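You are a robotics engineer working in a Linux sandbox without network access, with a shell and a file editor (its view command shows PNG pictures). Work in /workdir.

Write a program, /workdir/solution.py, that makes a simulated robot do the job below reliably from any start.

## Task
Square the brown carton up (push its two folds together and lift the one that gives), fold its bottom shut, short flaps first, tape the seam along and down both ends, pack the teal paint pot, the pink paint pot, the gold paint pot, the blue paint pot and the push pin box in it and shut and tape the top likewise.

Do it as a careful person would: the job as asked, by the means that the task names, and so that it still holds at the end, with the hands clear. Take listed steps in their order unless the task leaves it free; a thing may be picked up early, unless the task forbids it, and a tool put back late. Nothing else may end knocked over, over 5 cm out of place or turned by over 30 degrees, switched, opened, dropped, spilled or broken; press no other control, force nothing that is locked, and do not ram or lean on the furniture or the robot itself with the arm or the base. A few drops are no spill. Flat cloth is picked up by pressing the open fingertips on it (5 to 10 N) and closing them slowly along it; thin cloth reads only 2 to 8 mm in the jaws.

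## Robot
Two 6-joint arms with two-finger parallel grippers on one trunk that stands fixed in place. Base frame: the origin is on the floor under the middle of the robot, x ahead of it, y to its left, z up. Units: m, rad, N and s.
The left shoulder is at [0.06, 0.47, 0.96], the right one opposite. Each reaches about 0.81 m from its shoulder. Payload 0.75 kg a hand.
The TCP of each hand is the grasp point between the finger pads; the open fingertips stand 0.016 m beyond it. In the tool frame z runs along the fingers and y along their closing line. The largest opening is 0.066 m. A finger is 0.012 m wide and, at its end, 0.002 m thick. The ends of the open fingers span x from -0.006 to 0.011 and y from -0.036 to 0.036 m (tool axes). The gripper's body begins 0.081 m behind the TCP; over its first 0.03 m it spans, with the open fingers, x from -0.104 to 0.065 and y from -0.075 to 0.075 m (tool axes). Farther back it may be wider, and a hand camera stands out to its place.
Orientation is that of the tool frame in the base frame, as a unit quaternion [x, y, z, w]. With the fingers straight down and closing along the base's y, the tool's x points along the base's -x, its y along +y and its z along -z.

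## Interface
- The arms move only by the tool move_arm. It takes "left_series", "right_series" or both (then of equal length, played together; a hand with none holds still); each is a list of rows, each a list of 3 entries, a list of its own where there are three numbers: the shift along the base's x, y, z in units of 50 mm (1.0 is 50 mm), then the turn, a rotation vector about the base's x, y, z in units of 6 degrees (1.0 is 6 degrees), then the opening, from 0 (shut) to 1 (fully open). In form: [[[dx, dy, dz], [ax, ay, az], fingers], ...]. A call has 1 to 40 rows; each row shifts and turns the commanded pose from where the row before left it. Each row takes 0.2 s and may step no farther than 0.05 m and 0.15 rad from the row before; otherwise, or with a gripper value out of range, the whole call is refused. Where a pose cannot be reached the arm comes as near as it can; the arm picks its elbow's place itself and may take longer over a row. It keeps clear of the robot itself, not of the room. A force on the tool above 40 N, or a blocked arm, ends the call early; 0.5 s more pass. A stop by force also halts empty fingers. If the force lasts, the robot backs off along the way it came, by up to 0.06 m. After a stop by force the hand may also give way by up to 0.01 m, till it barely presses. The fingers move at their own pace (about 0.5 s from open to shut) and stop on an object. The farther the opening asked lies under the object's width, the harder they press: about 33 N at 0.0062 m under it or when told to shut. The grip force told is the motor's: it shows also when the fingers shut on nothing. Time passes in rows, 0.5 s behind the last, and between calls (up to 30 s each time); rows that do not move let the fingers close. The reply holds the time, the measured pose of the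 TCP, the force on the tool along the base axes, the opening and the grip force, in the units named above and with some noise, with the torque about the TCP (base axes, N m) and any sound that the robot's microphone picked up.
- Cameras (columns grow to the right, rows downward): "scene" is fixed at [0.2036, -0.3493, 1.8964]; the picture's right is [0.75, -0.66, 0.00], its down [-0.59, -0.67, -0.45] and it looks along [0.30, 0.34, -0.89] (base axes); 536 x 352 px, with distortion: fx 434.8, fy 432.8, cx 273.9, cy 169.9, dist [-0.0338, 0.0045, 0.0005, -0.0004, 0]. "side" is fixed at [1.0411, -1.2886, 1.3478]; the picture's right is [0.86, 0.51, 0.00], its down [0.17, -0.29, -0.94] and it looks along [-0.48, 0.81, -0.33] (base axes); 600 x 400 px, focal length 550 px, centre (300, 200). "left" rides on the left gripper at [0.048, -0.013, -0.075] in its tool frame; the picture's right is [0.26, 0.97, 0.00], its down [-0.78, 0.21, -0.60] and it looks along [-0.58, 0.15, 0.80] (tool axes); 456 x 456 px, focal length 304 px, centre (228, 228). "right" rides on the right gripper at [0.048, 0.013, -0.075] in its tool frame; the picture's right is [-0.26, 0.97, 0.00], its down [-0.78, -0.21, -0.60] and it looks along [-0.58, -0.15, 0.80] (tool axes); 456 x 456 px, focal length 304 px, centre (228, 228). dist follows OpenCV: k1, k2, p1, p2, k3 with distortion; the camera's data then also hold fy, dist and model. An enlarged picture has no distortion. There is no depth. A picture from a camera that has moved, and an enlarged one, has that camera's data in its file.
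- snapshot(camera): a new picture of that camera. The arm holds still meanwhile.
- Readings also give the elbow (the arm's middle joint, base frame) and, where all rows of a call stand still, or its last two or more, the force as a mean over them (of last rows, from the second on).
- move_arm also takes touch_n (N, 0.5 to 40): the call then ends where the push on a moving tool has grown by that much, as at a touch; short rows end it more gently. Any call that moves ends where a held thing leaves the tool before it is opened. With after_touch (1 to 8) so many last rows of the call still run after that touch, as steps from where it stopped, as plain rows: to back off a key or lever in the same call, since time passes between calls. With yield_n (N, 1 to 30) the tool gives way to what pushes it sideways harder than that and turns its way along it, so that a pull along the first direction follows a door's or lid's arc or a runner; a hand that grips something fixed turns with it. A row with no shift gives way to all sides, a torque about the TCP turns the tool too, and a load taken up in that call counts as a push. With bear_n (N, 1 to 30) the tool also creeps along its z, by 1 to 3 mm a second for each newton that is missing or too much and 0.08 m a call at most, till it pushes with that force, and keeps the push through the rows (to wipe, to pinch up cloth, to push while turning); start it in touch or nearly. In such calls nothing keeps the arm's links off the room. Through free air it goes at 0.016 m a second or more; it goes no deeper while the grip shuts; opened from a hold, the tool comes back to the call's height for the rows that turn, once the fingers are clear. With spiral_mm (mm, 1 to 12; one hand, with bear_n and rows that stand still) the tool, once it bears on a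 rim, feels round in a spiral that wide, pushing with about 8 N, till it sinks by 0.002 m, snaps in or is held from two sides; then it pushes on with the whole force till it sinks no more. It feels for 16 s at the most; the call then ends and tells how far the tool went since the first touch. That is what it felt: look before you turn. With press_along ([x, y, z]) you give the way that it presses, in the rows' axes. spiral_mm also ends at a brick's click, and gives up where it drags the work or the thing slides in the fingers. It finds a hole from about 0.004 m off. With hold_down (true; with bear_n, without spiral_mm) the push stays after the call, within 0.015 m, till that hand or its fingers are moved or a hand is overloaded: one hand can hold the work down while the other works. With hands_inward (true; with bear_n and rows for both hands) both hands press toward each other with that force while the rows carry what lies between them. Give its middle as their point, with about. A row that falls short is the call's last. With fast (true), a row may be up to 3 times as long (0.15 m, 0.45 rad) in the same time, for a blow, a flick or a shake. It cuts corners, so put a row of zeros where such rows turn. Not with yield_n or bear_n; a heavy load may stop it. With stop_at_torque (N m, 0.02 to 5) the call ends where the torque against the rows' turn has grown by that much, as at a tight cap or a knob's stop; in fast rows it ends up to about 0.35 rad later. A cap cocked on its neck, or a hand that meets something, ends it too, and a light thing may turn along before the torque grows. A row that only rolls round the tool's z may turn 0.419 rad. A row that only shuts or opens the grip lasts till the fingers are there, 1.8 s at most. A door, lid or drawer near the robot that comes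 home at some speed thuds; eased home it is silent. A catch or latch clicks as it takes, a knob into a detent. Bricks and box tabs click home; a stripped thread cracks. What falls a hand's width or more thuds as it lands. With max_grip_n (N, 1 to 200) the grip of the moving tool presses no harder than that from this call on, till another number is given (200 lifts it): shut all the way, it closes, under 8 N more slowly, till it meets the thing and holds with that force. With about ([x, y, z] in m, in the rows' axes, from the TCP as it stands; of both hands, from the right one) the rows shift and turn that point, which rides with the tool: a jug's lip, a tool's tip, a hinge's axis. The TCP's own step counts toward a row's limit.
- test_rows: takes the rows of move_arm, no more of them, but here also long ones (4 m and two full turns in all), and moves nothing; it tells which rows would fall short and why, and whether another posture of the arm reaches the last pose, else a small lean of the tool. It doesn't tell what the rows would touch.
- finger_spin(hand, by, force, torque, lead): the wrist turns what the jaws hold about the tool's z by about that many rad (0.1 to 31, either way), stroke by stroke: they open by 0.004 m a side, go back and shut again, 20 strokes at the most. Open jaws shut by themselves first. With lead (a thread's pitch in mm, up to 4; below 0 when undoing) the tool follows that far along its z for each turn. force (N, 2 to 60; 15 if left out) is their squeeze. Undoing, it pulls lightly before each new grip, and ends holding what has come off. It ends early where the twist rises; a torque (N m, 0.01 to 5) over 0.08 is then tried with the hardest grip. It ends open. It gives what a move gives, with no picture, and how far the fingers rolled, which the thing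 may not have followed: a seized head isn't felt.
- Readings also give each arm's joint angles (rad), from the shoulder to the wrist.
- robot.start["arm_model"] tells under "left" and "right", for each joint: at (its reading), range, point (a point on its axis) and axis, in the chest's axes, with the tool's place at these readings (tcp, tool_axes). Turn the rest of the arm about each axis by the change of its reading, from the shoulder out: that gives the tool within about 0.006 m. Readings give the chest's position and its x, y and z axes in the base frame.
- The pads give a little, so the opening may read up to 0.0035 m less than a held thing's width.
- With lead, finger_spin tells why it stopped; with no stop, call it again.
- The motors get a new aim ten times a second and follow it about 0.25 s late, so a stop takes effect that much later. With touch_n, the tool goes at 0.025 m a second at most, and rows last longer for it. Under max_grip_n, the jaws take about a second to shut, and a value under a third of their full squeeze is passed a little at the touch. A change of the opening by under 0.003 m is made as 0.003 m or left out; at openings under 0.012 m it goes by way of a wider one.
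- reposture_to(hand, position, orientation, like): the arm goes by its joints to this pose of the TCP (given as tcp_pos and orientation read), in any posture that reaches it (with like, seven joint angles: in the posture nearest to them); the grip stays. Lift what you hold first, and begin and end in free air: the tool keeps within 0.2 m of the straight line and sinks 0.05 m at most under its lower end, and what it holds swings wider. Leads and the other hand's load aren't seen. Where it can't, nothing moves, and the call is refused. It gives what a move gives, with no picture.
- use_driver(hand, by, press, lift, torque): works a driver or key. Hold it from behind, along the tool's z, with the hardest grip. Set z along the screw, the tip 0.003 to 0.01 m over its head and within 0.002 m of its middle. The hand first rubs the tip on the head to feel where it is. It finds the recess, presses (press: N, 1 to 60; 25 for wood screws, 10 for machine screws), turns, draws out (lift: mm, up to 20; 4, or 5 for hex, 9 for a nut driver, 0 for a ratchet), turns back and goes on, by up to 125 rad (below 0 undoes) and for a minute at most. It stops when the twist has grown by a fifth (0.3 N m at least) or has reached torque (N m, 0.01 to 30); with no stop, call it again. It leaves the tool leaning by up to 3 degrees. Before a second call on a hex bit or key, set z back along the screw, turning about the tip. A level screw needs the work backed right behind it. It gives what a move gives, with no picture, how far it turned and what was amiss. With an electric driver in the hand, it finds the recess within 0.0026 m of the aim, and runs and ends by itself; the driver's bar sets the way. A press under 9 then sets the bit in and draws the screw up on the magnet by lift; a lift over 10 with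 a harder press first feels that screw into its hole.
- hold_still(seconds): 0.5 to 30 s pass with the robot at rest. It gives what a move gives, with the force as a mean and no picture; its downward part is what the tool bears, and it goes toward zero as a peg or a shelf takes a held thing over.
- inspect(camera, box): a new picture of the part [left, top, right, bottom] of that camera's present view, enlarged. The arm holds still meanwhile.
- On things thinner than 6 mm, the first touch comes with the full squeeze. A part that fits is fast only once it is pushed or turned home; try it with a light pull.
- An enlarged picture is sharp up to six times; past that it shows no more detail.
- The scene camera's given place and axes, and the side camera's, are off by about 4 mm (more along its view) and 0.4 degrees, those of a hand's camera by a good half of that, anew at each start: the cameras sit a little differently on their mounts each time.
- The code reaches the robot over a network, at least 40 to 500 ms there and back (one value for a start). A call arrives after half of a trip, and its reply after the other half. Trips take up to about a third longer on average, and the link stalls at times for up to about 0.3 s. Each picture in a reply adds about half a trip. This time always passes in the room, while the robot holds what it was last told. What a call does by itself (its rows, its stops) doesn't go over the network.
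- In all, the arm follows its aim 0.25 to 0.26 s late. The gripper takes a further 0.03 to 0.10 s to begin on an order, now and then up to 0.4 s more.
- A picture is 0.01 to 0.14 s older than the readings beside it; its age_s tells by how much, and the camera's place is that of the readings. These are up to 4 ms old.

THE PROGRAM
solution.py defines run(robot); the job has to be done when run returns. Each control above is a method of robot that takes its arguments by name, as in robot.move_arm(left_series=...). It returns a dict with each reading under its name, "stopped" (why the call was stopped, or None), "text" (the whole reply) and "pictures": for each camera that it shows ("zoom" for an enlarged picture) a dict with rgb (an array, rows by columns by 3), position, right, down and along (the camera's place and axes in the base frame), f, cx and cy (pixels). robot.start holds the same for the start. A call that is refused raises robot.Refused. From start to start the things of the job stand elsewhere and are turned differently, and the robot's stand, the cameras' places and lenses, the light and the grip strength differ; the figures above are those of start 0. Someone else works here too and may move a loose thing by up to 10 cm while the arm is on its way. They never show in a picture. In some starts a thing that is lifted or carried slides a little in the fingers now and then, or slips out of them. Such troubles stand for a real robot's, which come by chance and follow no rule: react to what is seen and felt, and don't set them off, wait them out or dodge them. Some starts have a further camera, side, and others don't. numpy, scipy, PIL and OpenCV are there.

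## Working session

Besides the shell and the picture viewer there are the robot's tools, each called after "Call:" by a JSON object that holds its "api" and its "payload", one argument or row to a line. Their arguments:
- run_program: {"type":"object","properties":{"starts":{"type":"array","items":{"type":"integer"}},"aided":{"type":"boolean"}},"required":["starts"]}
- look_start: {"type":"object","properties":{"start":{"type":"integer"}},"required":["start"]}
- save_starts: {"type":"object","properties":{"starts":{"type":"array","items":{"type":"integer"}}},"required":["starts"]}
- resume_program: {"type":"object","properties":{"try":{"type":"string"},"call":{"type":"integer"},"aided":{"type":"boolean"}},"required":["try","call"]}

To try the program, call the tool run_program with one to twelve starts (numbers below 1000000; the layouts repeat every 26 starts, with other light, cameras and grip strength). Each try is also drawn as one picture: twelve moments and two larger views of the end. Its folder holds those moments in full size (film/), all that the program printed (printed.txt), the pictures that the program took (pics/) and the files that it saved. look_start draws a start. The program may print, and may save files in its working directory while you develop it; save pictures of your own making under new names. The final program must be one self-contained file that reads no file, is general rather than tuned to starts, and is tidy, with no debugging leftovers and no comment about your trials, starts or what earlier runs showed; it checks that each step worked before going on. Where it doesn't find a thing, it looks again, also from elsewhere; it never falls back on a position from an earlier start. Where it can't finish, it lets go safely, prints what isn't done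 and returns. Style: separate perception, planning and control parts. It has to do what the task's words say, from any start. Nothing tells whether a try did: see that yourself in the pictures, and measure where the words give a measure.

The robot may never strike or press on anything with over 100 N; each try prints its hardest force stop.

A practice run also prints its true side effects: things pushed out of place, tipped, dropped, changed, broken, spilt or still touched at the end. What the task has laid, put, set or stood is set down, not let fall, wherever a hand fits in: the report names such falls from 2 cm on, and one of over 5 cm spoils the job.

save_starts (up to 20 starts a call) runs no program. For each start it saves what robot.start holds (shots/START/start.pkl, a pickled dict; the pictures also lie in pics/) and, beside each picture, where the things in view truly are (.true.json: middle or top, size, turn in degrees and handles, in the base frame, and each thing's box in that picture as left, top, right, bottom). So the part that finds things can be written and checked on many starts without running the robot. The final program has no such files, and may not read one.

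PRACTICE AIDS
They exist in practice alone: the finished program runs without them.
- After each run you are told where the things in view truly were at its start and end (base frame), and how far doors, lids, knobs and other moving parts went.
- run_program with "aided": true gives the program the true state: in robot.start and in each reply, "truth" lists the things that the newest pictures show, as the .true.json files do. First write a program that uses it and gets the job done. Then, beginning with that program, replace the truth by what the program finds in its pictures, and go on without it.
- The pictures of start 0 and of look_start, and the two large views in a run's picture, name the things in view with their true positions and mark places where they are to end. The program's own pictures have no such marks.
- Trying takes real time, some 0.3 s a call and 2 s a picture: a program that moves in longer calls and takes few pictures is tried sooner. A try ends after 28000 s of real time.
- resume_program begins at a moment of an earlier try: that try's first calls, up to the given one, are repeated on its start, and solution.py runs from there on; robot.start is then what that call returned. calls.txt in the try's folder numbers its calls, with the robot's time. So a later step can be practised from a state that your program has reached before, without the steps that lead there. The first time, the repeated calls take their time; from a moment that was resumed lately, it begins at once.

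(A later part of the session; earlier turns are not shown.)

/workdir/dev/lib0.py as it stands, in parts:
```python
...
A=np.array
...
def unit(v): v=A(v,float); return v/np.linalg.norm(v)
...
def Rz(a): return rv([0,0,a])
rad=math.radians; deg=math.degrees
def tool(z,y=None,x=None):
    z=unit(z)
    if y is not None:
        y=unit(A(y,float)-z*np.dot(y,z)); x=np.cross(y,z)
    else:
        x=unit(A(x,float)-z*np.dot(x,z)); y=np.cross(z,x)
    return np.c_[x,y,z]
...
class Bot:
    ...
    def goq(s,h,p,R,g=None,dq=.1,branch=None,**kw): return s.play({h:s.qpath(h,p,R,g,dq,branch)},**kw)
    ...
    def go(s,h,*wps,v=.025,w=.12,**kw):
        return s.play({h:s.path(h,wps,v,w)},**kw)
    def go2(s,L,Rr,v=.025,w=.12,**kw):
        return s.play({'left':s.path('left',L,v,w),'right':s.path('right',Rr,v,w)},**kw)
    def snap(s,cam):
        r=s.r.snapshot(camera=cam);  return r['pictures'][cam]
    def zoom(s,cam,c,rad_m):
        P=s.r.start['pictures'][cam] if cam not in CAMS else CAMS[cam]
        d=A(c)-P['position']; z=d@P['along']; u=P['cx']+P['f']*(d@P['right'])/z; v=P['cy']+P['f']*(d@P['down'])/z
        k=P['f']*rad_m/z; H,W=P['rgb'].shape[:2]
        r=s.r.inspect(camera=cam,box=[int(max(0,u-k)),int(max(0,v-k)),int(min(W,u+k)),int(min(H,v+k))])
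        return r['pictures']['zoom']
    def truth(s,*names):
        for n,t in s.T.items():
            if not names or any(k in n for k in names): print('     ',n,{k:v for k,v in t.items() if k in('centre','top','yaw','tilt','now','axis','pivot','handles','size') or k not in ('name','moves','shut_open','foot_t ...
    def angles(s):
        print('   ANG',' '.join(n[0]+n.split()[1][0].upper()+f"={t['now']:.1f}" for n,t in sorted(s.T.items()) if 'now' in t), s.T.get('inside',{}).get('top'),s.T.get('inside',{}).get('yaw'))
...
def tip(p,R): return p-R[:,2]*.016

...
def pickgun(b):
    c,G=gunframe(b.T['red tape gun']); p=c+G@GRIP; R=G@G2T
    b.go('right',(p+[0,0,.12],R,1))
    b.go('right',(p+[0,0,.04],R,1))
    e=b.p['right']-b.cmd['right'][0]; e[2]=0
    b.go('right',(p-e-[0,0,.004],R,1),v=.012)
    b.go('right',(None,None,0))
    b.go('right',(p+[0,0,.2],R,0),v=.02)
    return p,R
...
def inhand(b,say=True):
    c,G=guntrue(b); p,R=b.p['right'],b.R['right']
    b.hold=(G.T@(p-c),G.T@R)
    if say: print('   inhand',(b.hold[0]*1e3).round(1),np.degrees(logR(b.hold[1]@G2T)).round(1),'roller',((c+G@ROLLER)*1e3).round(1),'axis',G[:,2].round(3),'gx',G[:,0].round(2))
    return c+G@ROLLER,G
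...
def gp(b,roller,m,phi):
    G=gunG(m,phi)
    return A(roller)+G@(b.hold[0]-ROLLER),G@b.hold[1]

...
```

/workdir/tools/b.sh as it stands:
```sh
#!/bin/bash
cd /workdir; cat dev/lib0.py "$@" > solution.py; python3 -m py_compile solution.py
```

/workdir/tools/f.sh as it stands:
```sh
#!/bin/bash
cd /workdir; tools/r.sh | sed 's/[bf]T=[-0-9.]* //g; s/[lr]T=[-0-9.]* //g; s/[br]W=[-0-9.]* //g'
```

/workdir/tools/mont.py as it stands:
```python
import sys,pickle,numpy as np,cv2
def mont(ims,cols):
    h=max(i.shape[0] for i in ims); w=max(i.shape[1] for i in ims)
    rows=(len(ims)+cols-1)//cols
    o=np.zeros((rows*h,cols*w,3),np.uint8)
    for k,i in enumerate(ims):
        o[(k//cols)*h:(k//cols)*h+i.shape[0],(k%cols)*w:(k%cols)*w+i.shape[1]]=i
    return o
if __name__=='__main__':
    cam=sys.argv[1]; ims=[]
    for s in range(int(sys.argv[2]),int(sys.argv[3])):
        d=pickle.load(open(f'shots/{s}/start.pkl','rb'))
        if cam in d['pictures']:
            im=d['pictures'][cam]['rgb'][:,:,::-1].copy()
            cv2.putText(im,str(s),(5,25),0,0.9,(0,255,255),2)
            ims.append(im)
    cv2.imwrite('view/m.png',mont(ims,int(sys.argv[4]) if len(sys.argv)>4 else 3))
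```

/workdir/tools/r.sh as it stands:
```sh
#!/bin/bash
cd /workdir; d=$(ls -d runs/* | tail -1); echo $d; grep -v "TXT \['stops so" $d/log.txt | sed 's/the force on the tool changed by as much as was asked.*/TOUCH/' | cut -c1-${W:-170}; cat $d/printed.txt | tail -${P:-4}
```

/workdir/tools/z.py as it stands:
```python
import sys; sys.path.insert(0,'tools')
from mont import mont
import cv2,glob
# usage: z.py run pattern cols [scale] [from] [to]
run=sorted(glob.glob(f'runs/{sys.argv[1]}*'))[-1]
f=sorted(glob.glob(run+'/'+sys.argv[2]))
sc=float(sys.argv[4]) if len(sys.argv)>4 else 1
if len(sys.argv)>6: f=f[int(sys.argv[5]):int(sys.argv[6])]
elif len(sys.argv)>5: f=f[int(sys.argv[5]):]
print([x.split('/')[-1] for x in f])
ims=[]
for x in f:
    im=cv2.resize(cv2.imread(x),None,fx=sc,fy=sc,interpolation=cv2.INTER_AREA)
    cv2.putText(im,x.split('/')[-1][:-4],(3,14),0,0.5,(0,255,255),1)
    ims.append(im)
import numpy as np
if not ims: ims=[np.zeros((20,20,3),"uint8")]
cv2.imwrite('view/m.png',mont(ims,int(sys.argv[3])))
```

View /workdir/view/m.png

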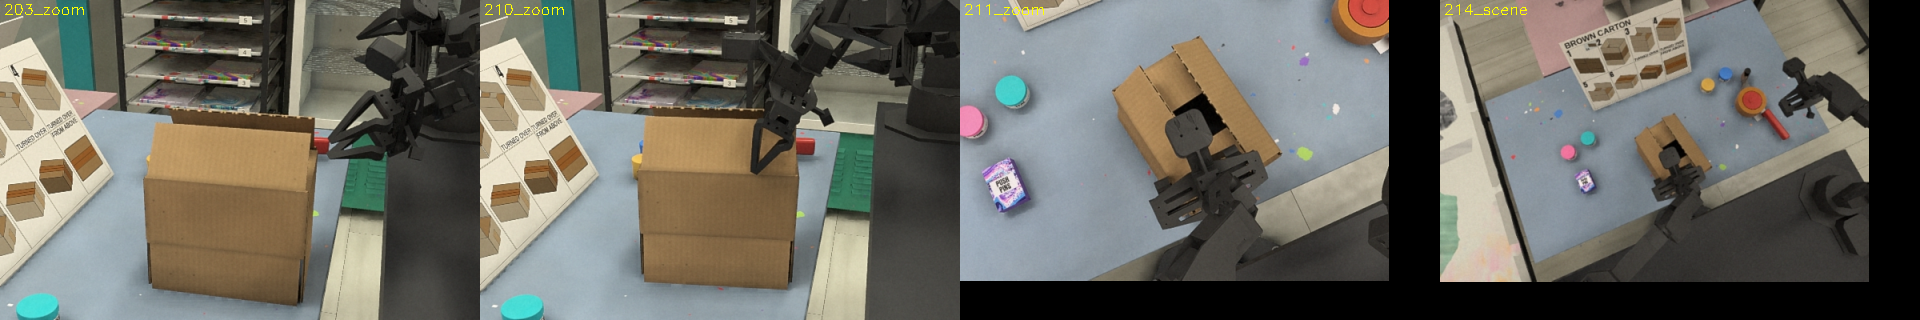

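```bash
cd /workdir; python3 - <<'E'
s=open('dev/lib0.py').read()
s=s.replace("b.go('right',(p-e-[0,0,.004],R,1),v=.012)","b.go('right',(p-e+[0,0,.004],R,1),v=.012); b.go('right',(p-e-[0,0,.03],R,1),v=.004,touch_n=6)")
open('dev/lib0.py','w').write(s)
E
cat > dev/e24.py <<'E'
def run(robot):
    b=Bot(robot,('041',152,20))
    c=A([.387,.005,.914]); L=Rz(rad(3))[:,0]; W=np.cross(Z,L)
    def pose(s,a,r,lean,off=0):
        R=tool(-Z-s*W*np.tan(rad(lean)),x=-s*W)
        d=Z*np.cos(rad(a))-s*W*np.sin(rad(a)); n=Z*np.sin(rad(a))+s*W*np.cos(rad(a))
        return tip(c+s*W*.077+d*r+n*(.004+off)-ex*.004,R),R,0
    def up(p,h): return (p[0]+Z*h,p[1],p[2])
    b.goq('left',*up(pose(1,38,.05,35,.03),.04),branch=1)
    b.goq('right',*up(pose(-1,38,.05,35,.03),.04),branch=1)
    b.go2([pose(1,38,.05,35,.015)],[pose(-1,38,.05,35,.015)])
    for a in (50,70,90,110,125):
        b.go2([pose(1,a,.05,35)],[pose(-1,a,.05,35)],v=.01); b.angles()
    b.r.hold_still(seconds=3)
    b.go2([pose(1,80,.05,35),pose(1,50,.05,35,.02),up(pose(1,50,.05,35,.02),.03)],[pose(-1,80,.05,35),pose(-1,50,.05,35,.02),up(pose(-1,50,.05,35,.02),.03)]); b.angles()
    b.goq('right',A([.38,-.44,.95]),tool(-Z,y=ey),1,branch=1)
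    b.snap('scene'); b.truth('carton','wall')
    t=b.T['left wall']['centre']; u=b.T['right wall']['centre']; c=(A(t)+u)/2; c[2]=.914; L=unit(A(u)-t); W=np.cross(Z,L)
    RL=tool(-Z+L*np.tan(rad(25)),y=W); p=c-L*.055
    b.goq('left',tip(p+Z*.08,RL),RL,1,branch=1)
    b.go('left',(tip(p+Z*.05,RL),),v=.01); e=b.p['left']-b.cmd['left'][0]; e[2]=0; p=p-e
    for h in (.03,.01,-.01,-.025):
        b.go('left',(tip(p+Z*h,RL),),v=.01); b.angles()
    b.zoom('side',c,.22); b.zoom('scene',c,.2)
    b.truth('carton','wall')
    b.snap('scene'); b.truth('gun')
    pickgun(b); inhand(b); b.angles()
E
tools/b.sh dev/e24.py
```

```text
(no output)
```

Call:
{"api": "resume_program", "payload": {
  "try": "041_start20",
  "call": 152,
  "aided": true
}}

```text
start 20: the program crashed; ended at 378 s after 21 calls; force stops 0; side effects: kit carton back bottom is still touched; kit carton front bottom is still touched; picture: runs/042_start20/film.png
truly, at the start (base frame, m): brown carton middle [0.43, 0.025, 0.742], turned -90.0 degrees; teal paint pot middle [0.59, 0.215, 0.76], turned -79.0 degrees; brown carton inside top [0.388, 0.025, 0.818], turned -90.0 degrees; pink paint pot middle [0.57, 0.3, 0.76], turned -76.0 degrees; gold paint pot middle [0.605, -0.285, 0.76], turned -99.0 degrees; blue paint pot middle [0.62, -0.37, 0.76], turned -103.0 degrees; push pin box middle [0.45, 0.28, 0.757], turned -87.0 degrees; brown carton back bottom flap middle [0.344, -0.125, 0.751], turned to 0.0 degrees (shut 90.0, open 0.0); brown carton back wall middle [0.43, -0.125, 0.751], turned to 178.0 degrees (shut 90.0, open 0.0); brown carton front bottom flap middle [0.344, 0.025, 0.742], turned to 0.0 degrees (shut 90.0, open 0.0); brown carton left bottom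 flap middle [0.348, 0.055, 0.748], turned to 0.0 degrees (shut 90.0, open 0.0); brown carton back top flap middle [0.516, -0.125, 0.751], turned to 0.0 degrees (shut 90.0, open 0.0); brown carton left wall middle [0.43, 0.055, 0.748], turned to 2.0 degrees (shut 90.0, open 0.0); brown carton front top flap middle [0.516, 0.025, 0.742], turned to 0.0 degrees (shut 90.0, open 0.0); brown carton left top flap middle [0.512, 0.055, 0.748], turned to 0.0 degrees (shut 90.0, open 0.0); red tape gun middle [0.442, -0.421, 0.769], turned 10.0 degrees
truly, at the end (base frame, m): brown carton middle [0.418, -0.076, 0.864], turned 0.0 degrees; teal paint pot middle [0.59, 0.215, 0.76], turned -79.0 degrees; brown carton inside top [0.417, 0.001, 0.906], turned 0.0 degrees; pink paint pot middle [0.57, 0.3, 0.76], turned -76.0 degrees; gold paint pot middle [0.605, -0.285, 0.76], turned -99.0 degrees; blue paint pot middle [0.62, -0.37, 0.76], turned -103.0 degrees; push pin box middle [0.447, 0.281, 0.757], turned -88.0 degrees; brown carton left bottom flap middle [0.35, 0.0, 0.908], turned to 90.0 degrees (shut 90.0, open 0.0); brown carton back bottom flap middle [0.419, 0.04, 0.912], turned to 90.3 degrees (shut 90.0, open 0.0); brown carton front bottom flap middle [0.418, -0.038, 0.912], turned to 90.3 degrees (shut 90.0, open 0.0); brown carton left wall middle [0.311, 0.0, 0.864], turned to 89.2 degrees (shut 90.0, open 0.0); brown carton back wall middle [0.419, 0.078, 0.864], turned to 90.8 degrees (shut 90.0, open 0.0); brown carton right bottom flap middle [0.487, 0.002, 0.908], turned to 90.0 degrees (shut 90.0, open 0.0); brown carton left top flap middle [0.311, 0.001, 0.781], turned to -0.6 degrees (shut 90.0, open 0.0); brown carton right wall middle [0.525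, 0.002, 0.864], turned to 89.2 degrees (shut 90.0, open 0.0); brown carton back top flap middle [0.419, 0.079, 0.778], turned to -1.9 degrees (shut 90.0, open 0.0)
truly, parts that move: brown carton back bottom flap turns from 90 (shut) to 0 (open) degrees: 0 at the start, -1.3 to 90.3 on the way, 90.3 at the end; brown carton back wall turns from 90 (shut) to 0 (open) degrees: 178 at the start, 90.2 to 178 on the way, 90.8 at the end; brown carton front bottom flap turns from 90 (shut) to 0 (open) degrees: 0 at the start, 0 to 90.3 on the way, 90.3 at the end; brown carton left bottom flap turns from 90 (shut) to 0 (open) degrees: 0 at the start, 0 to 90 on the way, 90 at the end; brown carton back top flap turns from 90 (shut) to 0 (open) degrees: 0 at the start, -1.9 to 3.4 on the way, -1.9 at the end; brown carton left wall turns from 90 (shut) to 0 (open) degrees: 2 at the start, 2 to 89.8 on the way, 89.2 at the end; brown carton front top flap turns from 90 (shut) to 0 (open) degrees: 0 at the start, 0 to 0 on the way, 0 at the end; brown carton left top flap turns from 90 (shut) to 0 (open) degrees: 0 at the start, -0.6 to 0 on the way, -0.6 at the end
Traceback (most recent call last):
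  File "solution.py", line 256, in run
    pickgun(b); inhand(b); b.angles()
    ~~~~~~~^^^
  File "solution.py", line 176, in pickgun
    c,G=gunframe(b.T['red tape gun']); p=c+G@GRIP; R=G@G2T
                 ~~~^^^^^^^^^^^^^^^^
KeyError: 'red tape gun'
```

```bash
cd /workdir; tools/f.sh; python3 tools/z.py $(ls runs | tail -1) 'pics/*zoom.png' 4 1 
```

```text
runs/042_start20
   q [-1.55  0.76  1.01  1.12  1.92 -1.02] -> [-0.71  0.19  1.55 -0.51  1.01 -2.14]
#153 l p 385 82 1023 e 7 -5 -4 | 2 2 -1 F 8 -6 1 w 0.0
   q [ 1.56 -0.08  2.32 -1.08  1.62  1.41] -> [0.7  0.27 1.44 0.54 1.1  2.04]
#154 r p 384 -78 1031 e -4 -1 3 | -3 2 1 F -8 -7 -2 w 0.0
#155 l p 387 73 985 e 8 -3 7 | 1 1 -1 F 2 -0 4 w 0.0
#155 r p 389 -68 989 e 3 -3 11 | -2 2 -0 F 1 0 3 w 0.0
#156 l p 385 57 963 e 5 1 0 | 2 2 -1 F -6 8 0 w 0.0
#156 r p 386 -52 967 e -0 -7 4 | -3 2 0 F -6 -7 -1 w 0.0
   ANG bB=42.8 fB=44.8 lB=86.5 lW=89.8 rB=86.3 [0.42, 0.006, 0.906] 1.0
#157 l p 386 46 951 e 5 1 3 | 2 2 -1 F -7 8 2 w 0.0
#157 r p 386 -42 954 e 1 -7 7 | -2 2 0 F -6 -8 2 w 0.0
   ANG bB=57.9 fB=61.4 lB=87.9 lW=89.8 rB=87.7 [0.421, 0.006, 0.906] 1.0
#158 l p 390 41 940 e 9 -0 9 | 1 1 -0 F -1 4 6 w 0.0
#158 r p 390 -38 944 e 5 -7 13 | -2 1 -0 F 0 -3 7 w 0.0
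   ANG bB=72.2 fB=76.1 lB=88.9 lW=89.5 rB=88.7 [0.425, 0.006, 0.906] 1.0
#159 l p 390 39 927 e 9 -4 13 | 1 1 -0 F 1 1 8 w 0.0
#159 r p 390 -36 934 e 5 -3 20 | -1 1 -0 F 3 0 12 w 0.0
   ANG bB=88.8 fB=90.3 lB=90.0 lW=89.5 rB=90.0 [0.424, 0.007, 0.906] 1.0
#160 l p 391 40 925 e 10 -8 23 | -0 1 -0 F 1 1 15 w 0.0
#160 r p 391 -36 933 e 5 2 31 | 0 0 0 F 1 -2 18 w 0.0
   ANG bB=90.3 fB=90.3 lB=90.0 lW=89.5 rB=90.0 [0.424, 0.007, 0.906] 1.0
#162 l p 381 64 994 e 1 -5 -13 | 3 3 -1 F -0 0 -4 w 0.0
#162 r p 383 -58 999 e -3 -0 -9 | -3 3 1 F 0 1 -4 w 0.0
   ANG bB=51.1 fB=51.8 lB=87.4 lW=89.5 rB=87.4 [0.419, 0.005, 0.906] 1.0
   q [0.73 0.32 1.44 0.54 1.04 2.05] -> [ 0.09 -0.05  2.01  0.    1.19  0.09]
#163 r p 380 -439 960 e 0 1 10 | -1 -0 -0 F 6 1 0 w 65.9
      carton {'centre': [0.419, -0.071, 0.864], 'size': [0.21, 0.096, 0.004], 'yaw': 1.0, 'tilt': 90}
      back wall {'centre': [0.419, 0.082, 0.864], 'axis': [0.0, 0.0, 1.0], 'pivot': [0.524, 0.082, 0.864], 'now': 90.5}
      left wall {'centre': [0.312, 0.005, 0.864], 'axis': [0.0, 0.0, 1.0], 'pivot': [0.314, 0.08, 0.864], 'now': 89.5}
      right wall {'centre': [0.526, 0.007, 0.864], 'axis': [0.0, 0.0, 1.0], 'pivot': [0.524, -0.068, 0.864], 'now': 89.5}
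   q [-0.74  0.25  1.54 -0.51  0.96 -2.15] -> [-1.14  0.57  0.97  0.4   1.43 -1.17]
#165 l p 363 3 1008 e 6 -2 -1 | 2 0 1 F -5 13 -5 w 65.9
#166 l p 364 1 978 e 7 -4 -0 | 2 -0 0 F 3 -5 3 w 65.9
#167 l p 362 7 957 e 12 -3 -1 | 2 -0 1 F 6 -11 4 w 65.9
   ANG bB=53.9 fB=67.0 lB=88.5 lW=89.3 rB=87.9 [0.417, 0.005, 0.906] 0.0
#168 l p 361 7 945 e 11 -3 6 | 2 -1 1 F 5 -7 8 w 65.5
   ANG bB=69.6 fB=79.3 lB=89.1 lW=89.2 rB=88.9 [0.417, 0.005, 0.906] 0.0
#169 l p 361 5 934 e 11 -4 15 | 1 -1 0 F 4 -6 12 w 65.0
   ANG bB=86.9 fB=90.0 lB=89.7 lW=89.2 rB=89.7 [0.417, 0.005, 0.906] 0.0
#170 l p 361 2 933 e 10 -8 29 | -1 -2 0 F 2 -4 20 w 65.0
   ANG bB=90.3 fB=90.3 lB=90.0 lW=89.2 rB=90.0 [0.417, 0.001, 0.906] 0.0
      carton {'centre': [0.418, -0.076, 0.864], 'size': [0.21, 0.096, 0.004], 'yaw': 0.0, 'tilt': 90}
      left wall {'centre': [0.311, 0.0, 0.864], 'axis': [0.0, 0.0, 1.0], 'pivot': [0.314, 0.075, 0.864], 'now': 89.2}
      back wall {'centre': [0.419, 0.078, 0.864], 'axis': [0.0, 0.0, 1.0], 'pivot': [0.524, 0.077, 0.864], 'now': 90.8}
      right wall {'centre': [0.525, 0.002, 0.864], 'axis': [0.0, 0.0, 1.0], 'pivot': [0.523, -0.073, 0.864], 'now': 89.2}
  File "solution.py", line 176, in pickgun
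    c,G=gunframe(b.T['red tape gun']); p=c+G@GRIP; R=G@G2T
                 ~~~^^^^^^^^^^^^^^^^
KeyError: 'red tape gun'
['225_zoom.png', '226_zoom.png']
```

View /workdir/view/m.png

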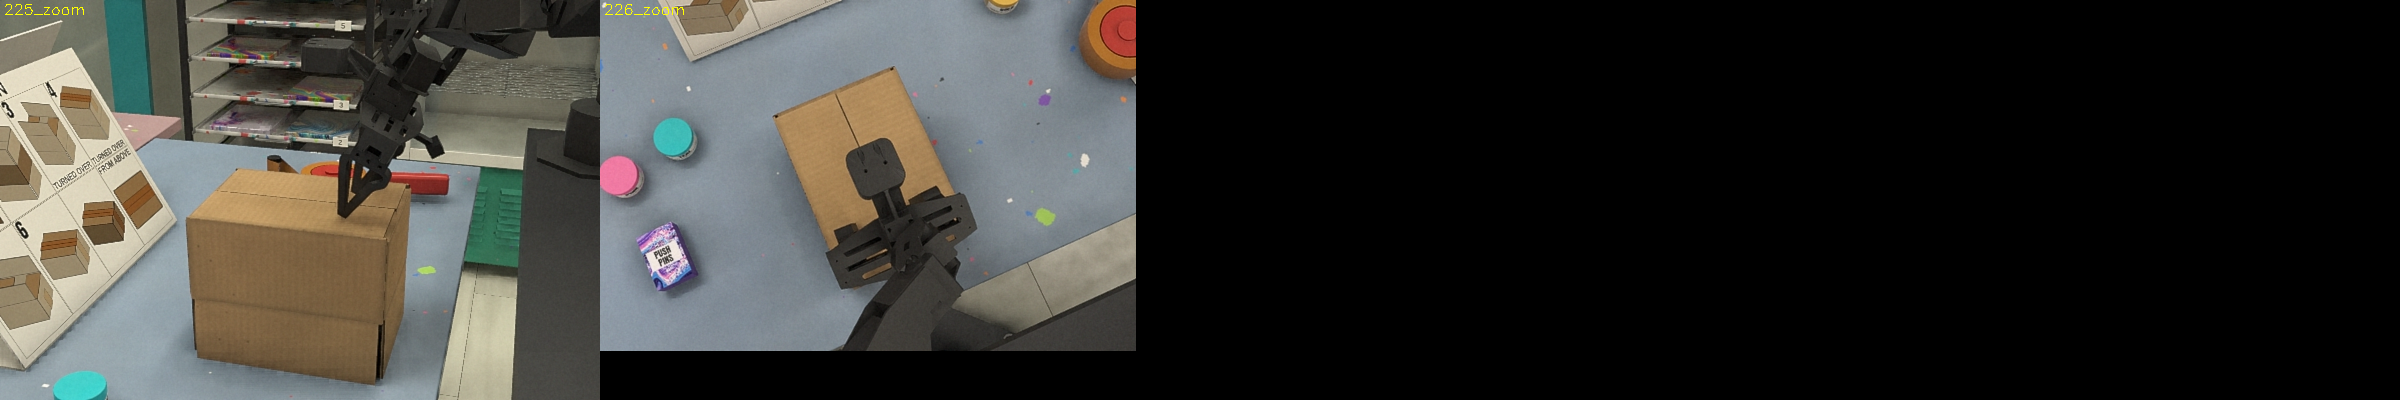

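```bash
cd /workdir; tail -1 runs/042*/calls.txt; cat > dev/e25.py <<'E'
def run(robot):
    b=Bot(robot,('042',173,20))
    b.T['red tape gun']={'centre': [0.442, -0.421, 0.769],'yaw':10}
    pickgun(b); b.snap('scene'); inhand(b)
    m=-ex
    p,R=gp(b,[.45,-.25,.96],m,10)
    b.goq('right',p,R,0,branch=1); b.snap('side'); inhand(b)
    b.go('right',gp(b,[.48,0,.96],m,10)); r,G=inhand(b)
    b.zoom('side',[.48,0,.98],.2)
E
tools/b.sh dev/e25.py
```

```text
173 377.2 s snapshot
```

Call:
{"api": "resume_program", "payload": {
  "try": "042_start20",
  "call": 173,
  "aided": true
}}

```text
start 20: the program crashed; ended at 395 s after 9 calls; force stops 0; side effects: kit carton back bottom is still touched; kit carton front bottom is still touched; kit gun is still touched; picture: runs/043_start20/film.png
truly, at the start (base frame, m): brown carton middle [0.43, 0.025, 0.742], turned -90.0 degrees; teal paint pot middle [0.59, 0.215, 0.76], turned -79.0 degrees; brown carton inside top [0.388, 0.025, 0.818], turned -90.0 degrees; pink paint pot middle [0.57, 0.3, 0.76], turned -76.0 degrees; gold paint pot middle [0.605, -0.285, 0.76], turned -99.0 degrees; blue paint pot middle [0.62, -0.37, 0.76], turned -103.0 degrees; push pin box middle [0.45, 0.28, 0.757], turned -87.0 degrees; brown carton back bottom flap middle [0.344, -0.125, 0.751], turned to 0.0 degrees (shut 90.0, open 0.0); brown carton back wall middle [0.43, -0.125, 0.751], turned to 178.0 degrees (shut 90.0, open 0.0); brown carton front bottom flap middle [0.344, 0.025, 0.742], turned to 0.0 degrees (shut 90.0, open 0.0); brown carton left bottom flap middle [0.348, 0.055, 0.748], turned to 0.0 degrees (shut 90.0, open 0.0); brown carton back top flap middle [0.516, -0.125, 0.751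], turned to 0.0 degrees (shut 90.0, open 0.0); brown carton left wall middle [0.43, 0.055, 0.748], turned to 2.0 degrees (shut 90.0, open 0.0); brown carton front top flap middle [0.516, 0.025, 0.742], turned to 0.0 degrees (shut 90.0, open 0.0); brown carton left top flap middle [0.512, 0.055, 0.748], turned to 0.0 degrees (shut 90.0, open 0.0); red tape gun middle [0.442, -0.421, 0.769], turned 10.0 degrees
truly, at the end (base frame, m): teal paint pot middle [0.59, 0.215, 0.76], turned -79.0 degrees; brown carton inside top [0.418, 0.001, 0.906], turned 1.0 degrees; pink paint pot middle [0.57, 0.3, 0.76], turned -76.0 degrees; gold paint pot middle [0.605, -0.285, 0.76], turned -99.0 degrees; push pin box middle [0.447, 0.281, 0.757], turned -88.0 degrees; brown carton left bottom flap middle [0.35, 0.0, 0.909], turned to 89.4 degrees (shut 90.0, open 0.0); brown carton back bottom flap middle [0.42, 0.04, 0.917], turned to 83.2 degrees (shut 90.0, open 0.0); red tape gun middle [0.524, -0.248, 1.065], turned -155.0 degrees; brown carton front bottom flap middle [0.418, -0.038, 0.916], turned to 84.8 degrees (shut 90.0, open 0.0); brown carton left wall middle [0.312, 0.0, 0.864], turned to 89.0 degrees (shut 90.0, open 0.0); brown carton back wall middle [0.419, 0.078, 0.864], turned to 91.0 degrees (shut 90.0, open 0.0); brown carton right bottom flap middle [0.487, 0.002, 0.909], turned to 89.4 degrees (shut 90.0, open 0.0); brown carton left top flap middle [0.312, 0.0, 0.781], turned to -0.6 degrees (shut 90.0, open 0.0); brown carton right wall middle [0.526, 0.002, 0.864], turned to 89.0 degrees (shut 90.0, open 0.0); brown carton back top flap middle [0.419, 0.079, 0.778], turned to -1.8 degrees (shut 90.0, open 0.0); brown carton right top flap middle [0.526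, 0.002, 0.781], turned to -0.0 degrees (shut 90.0, open 0.0)
truly, parts that move: brown carton back bottom flap turns from 90 (shut) to 0 (open) degrees: 0 at the start, 0 to 90.3 on the way, 83.2 at the end; brown carton back wall turns from 90 (shut) to 0 (open) degrees: 178 at the start, 90.2 to 178 on the way, 91 at the end; brown carton front bottom flap turns from 90 (shut) to 0 (open) degrees: 0 at the start, 0 to 90.3 on the way, 84.8 at the end; brown carton left bottom flap turns from 90 (shut) to 0 (open) degrees: 0 at the start, 0 to 90 on the way, 89.4 at the end; brown carton back top flap turns from 90 (shut) to 0 (open) degrees: 0 at the start, -1.9 to 1.7 on the way, -1.8 at the end; brown carton left wall turns from 90 (shut) to 0 (open) degrees: 2 at the start, 2 to 89.8 on the way, 89 at the end; brown carton front top flap turns from 90 (shut) to 0 (open) degrees: 0 at the start, 0 to 0 on the way, 0 at the end; brown carton left top flap turns from 90 (shut) to 0 (open) degrees: 0 at the start, -0.6 to 0 on the way, -0.6 at the end
Traceback (most recent call last):
  File "solution.py", line 237, in run
    b.go('right',gp(b,[.48,0,.96],m,10)); r,G=inhand(b)
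    ~~~~^^^^^^^^^^^^^^^^^^^^^^^^^^^^^^^^
  File "solution.py", line 141, in go
    return s.play({h:s.path(h,wps,v,w)},**kw)
           ~~~~~~^^^^^^^^^^^^^^^^^^^^^^^^^^^^
  File "solution.py", line 101, in play
    if not ik(h,P,Q): raise RuntimeError(f'unreachable {h} row {i}/{len(x)} {P} z={Q[:,2]}')
                      ^^^^^^^^^^^^^^^^^^^^^^^^^^^^^^^^^^^^^^^^^^^^^^^^^^^^^^^^^^^^^^^^^^^^^^
RuntimeError: unreachable right row 9/10 [0.5495 0.0029 1.148 ] z=[-0.0501  0.9914 -0.121 ]
```

```bash
cd /workdir; tools/f.sh; python3 tools/z.py $(ls runs | tail -1) 'pics/*.png' 4 .8 
```

```text
runs/043_start20
#174 r p 402 -445 888 e -2 1 13 | -1 -1 -0 F 2 0 2 w 65.9
#175 r p 403 -445 810 e -1 1 15 | -1 -1 0 F 2 1 2 w 65.9
#176 r p 403 -445 773 e -2 2 14 | -1 -1 1 F 2 1 3 w 65.9
#177 r p 402 -445 758 e -2 2 32 | -1 -1 1 F 2 0 4 w 65.9
   STOPPED stopped in row 6 (right hand): TOUCH
#178 r p 403 -445 758 e 1 -0 0 | 0 -0 -0 F 3 0 -1 w 20.1
#179 r p 400 -446 941 e -3 -0 -14 | -1 2 0 F 0 1 -8 w 20.1
   inhand [-43.8 -16.4 -13. ] [ -0.1 -10.7  -0.9] roller [ 587.  -444.1  912.1] axis [0.221 0.041 0.974] gx [ 0.96  0.19 -0.22]
   q [ 0.07  0.01  1.92  0.    1.22 -0.1 ] -> [0.08 0.38 1.33 1.4  1.5  1.63]
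#181 r p 522 -239 1122 e 6 -2 -15 | -2 2 0 F -10 -1 -7 w 19.9
   inhand [-55.7 -14.7  -2.9] [-1.6 -7.3  0.2] roller [ 444.  -260.8  938.5] axis [-0.007 -0.994  0.105] gx [-0.22 -0.1  -0.97]
  File "solution.py", line 101, in play
    if not ik(h,P,Q): raise RuntimeError(f'unreachable {h} row {i}/{len(x)} {P} z={Q[:,2]}')
                      ^^^^^^^^^^^^^^^^^^^^^^^^^^^^^^^^^^^^^^^^^^^^^^^^^^^^^^^^^^^^^^^^^^^^^^
RuntimeError: unreachable right row 9/10 [0.5495 0.0029 1.148 ] z=[-0.0501  0.9914 -0.121 ]
['230_scene.png', '237_scene.png', '239_side.png']
```

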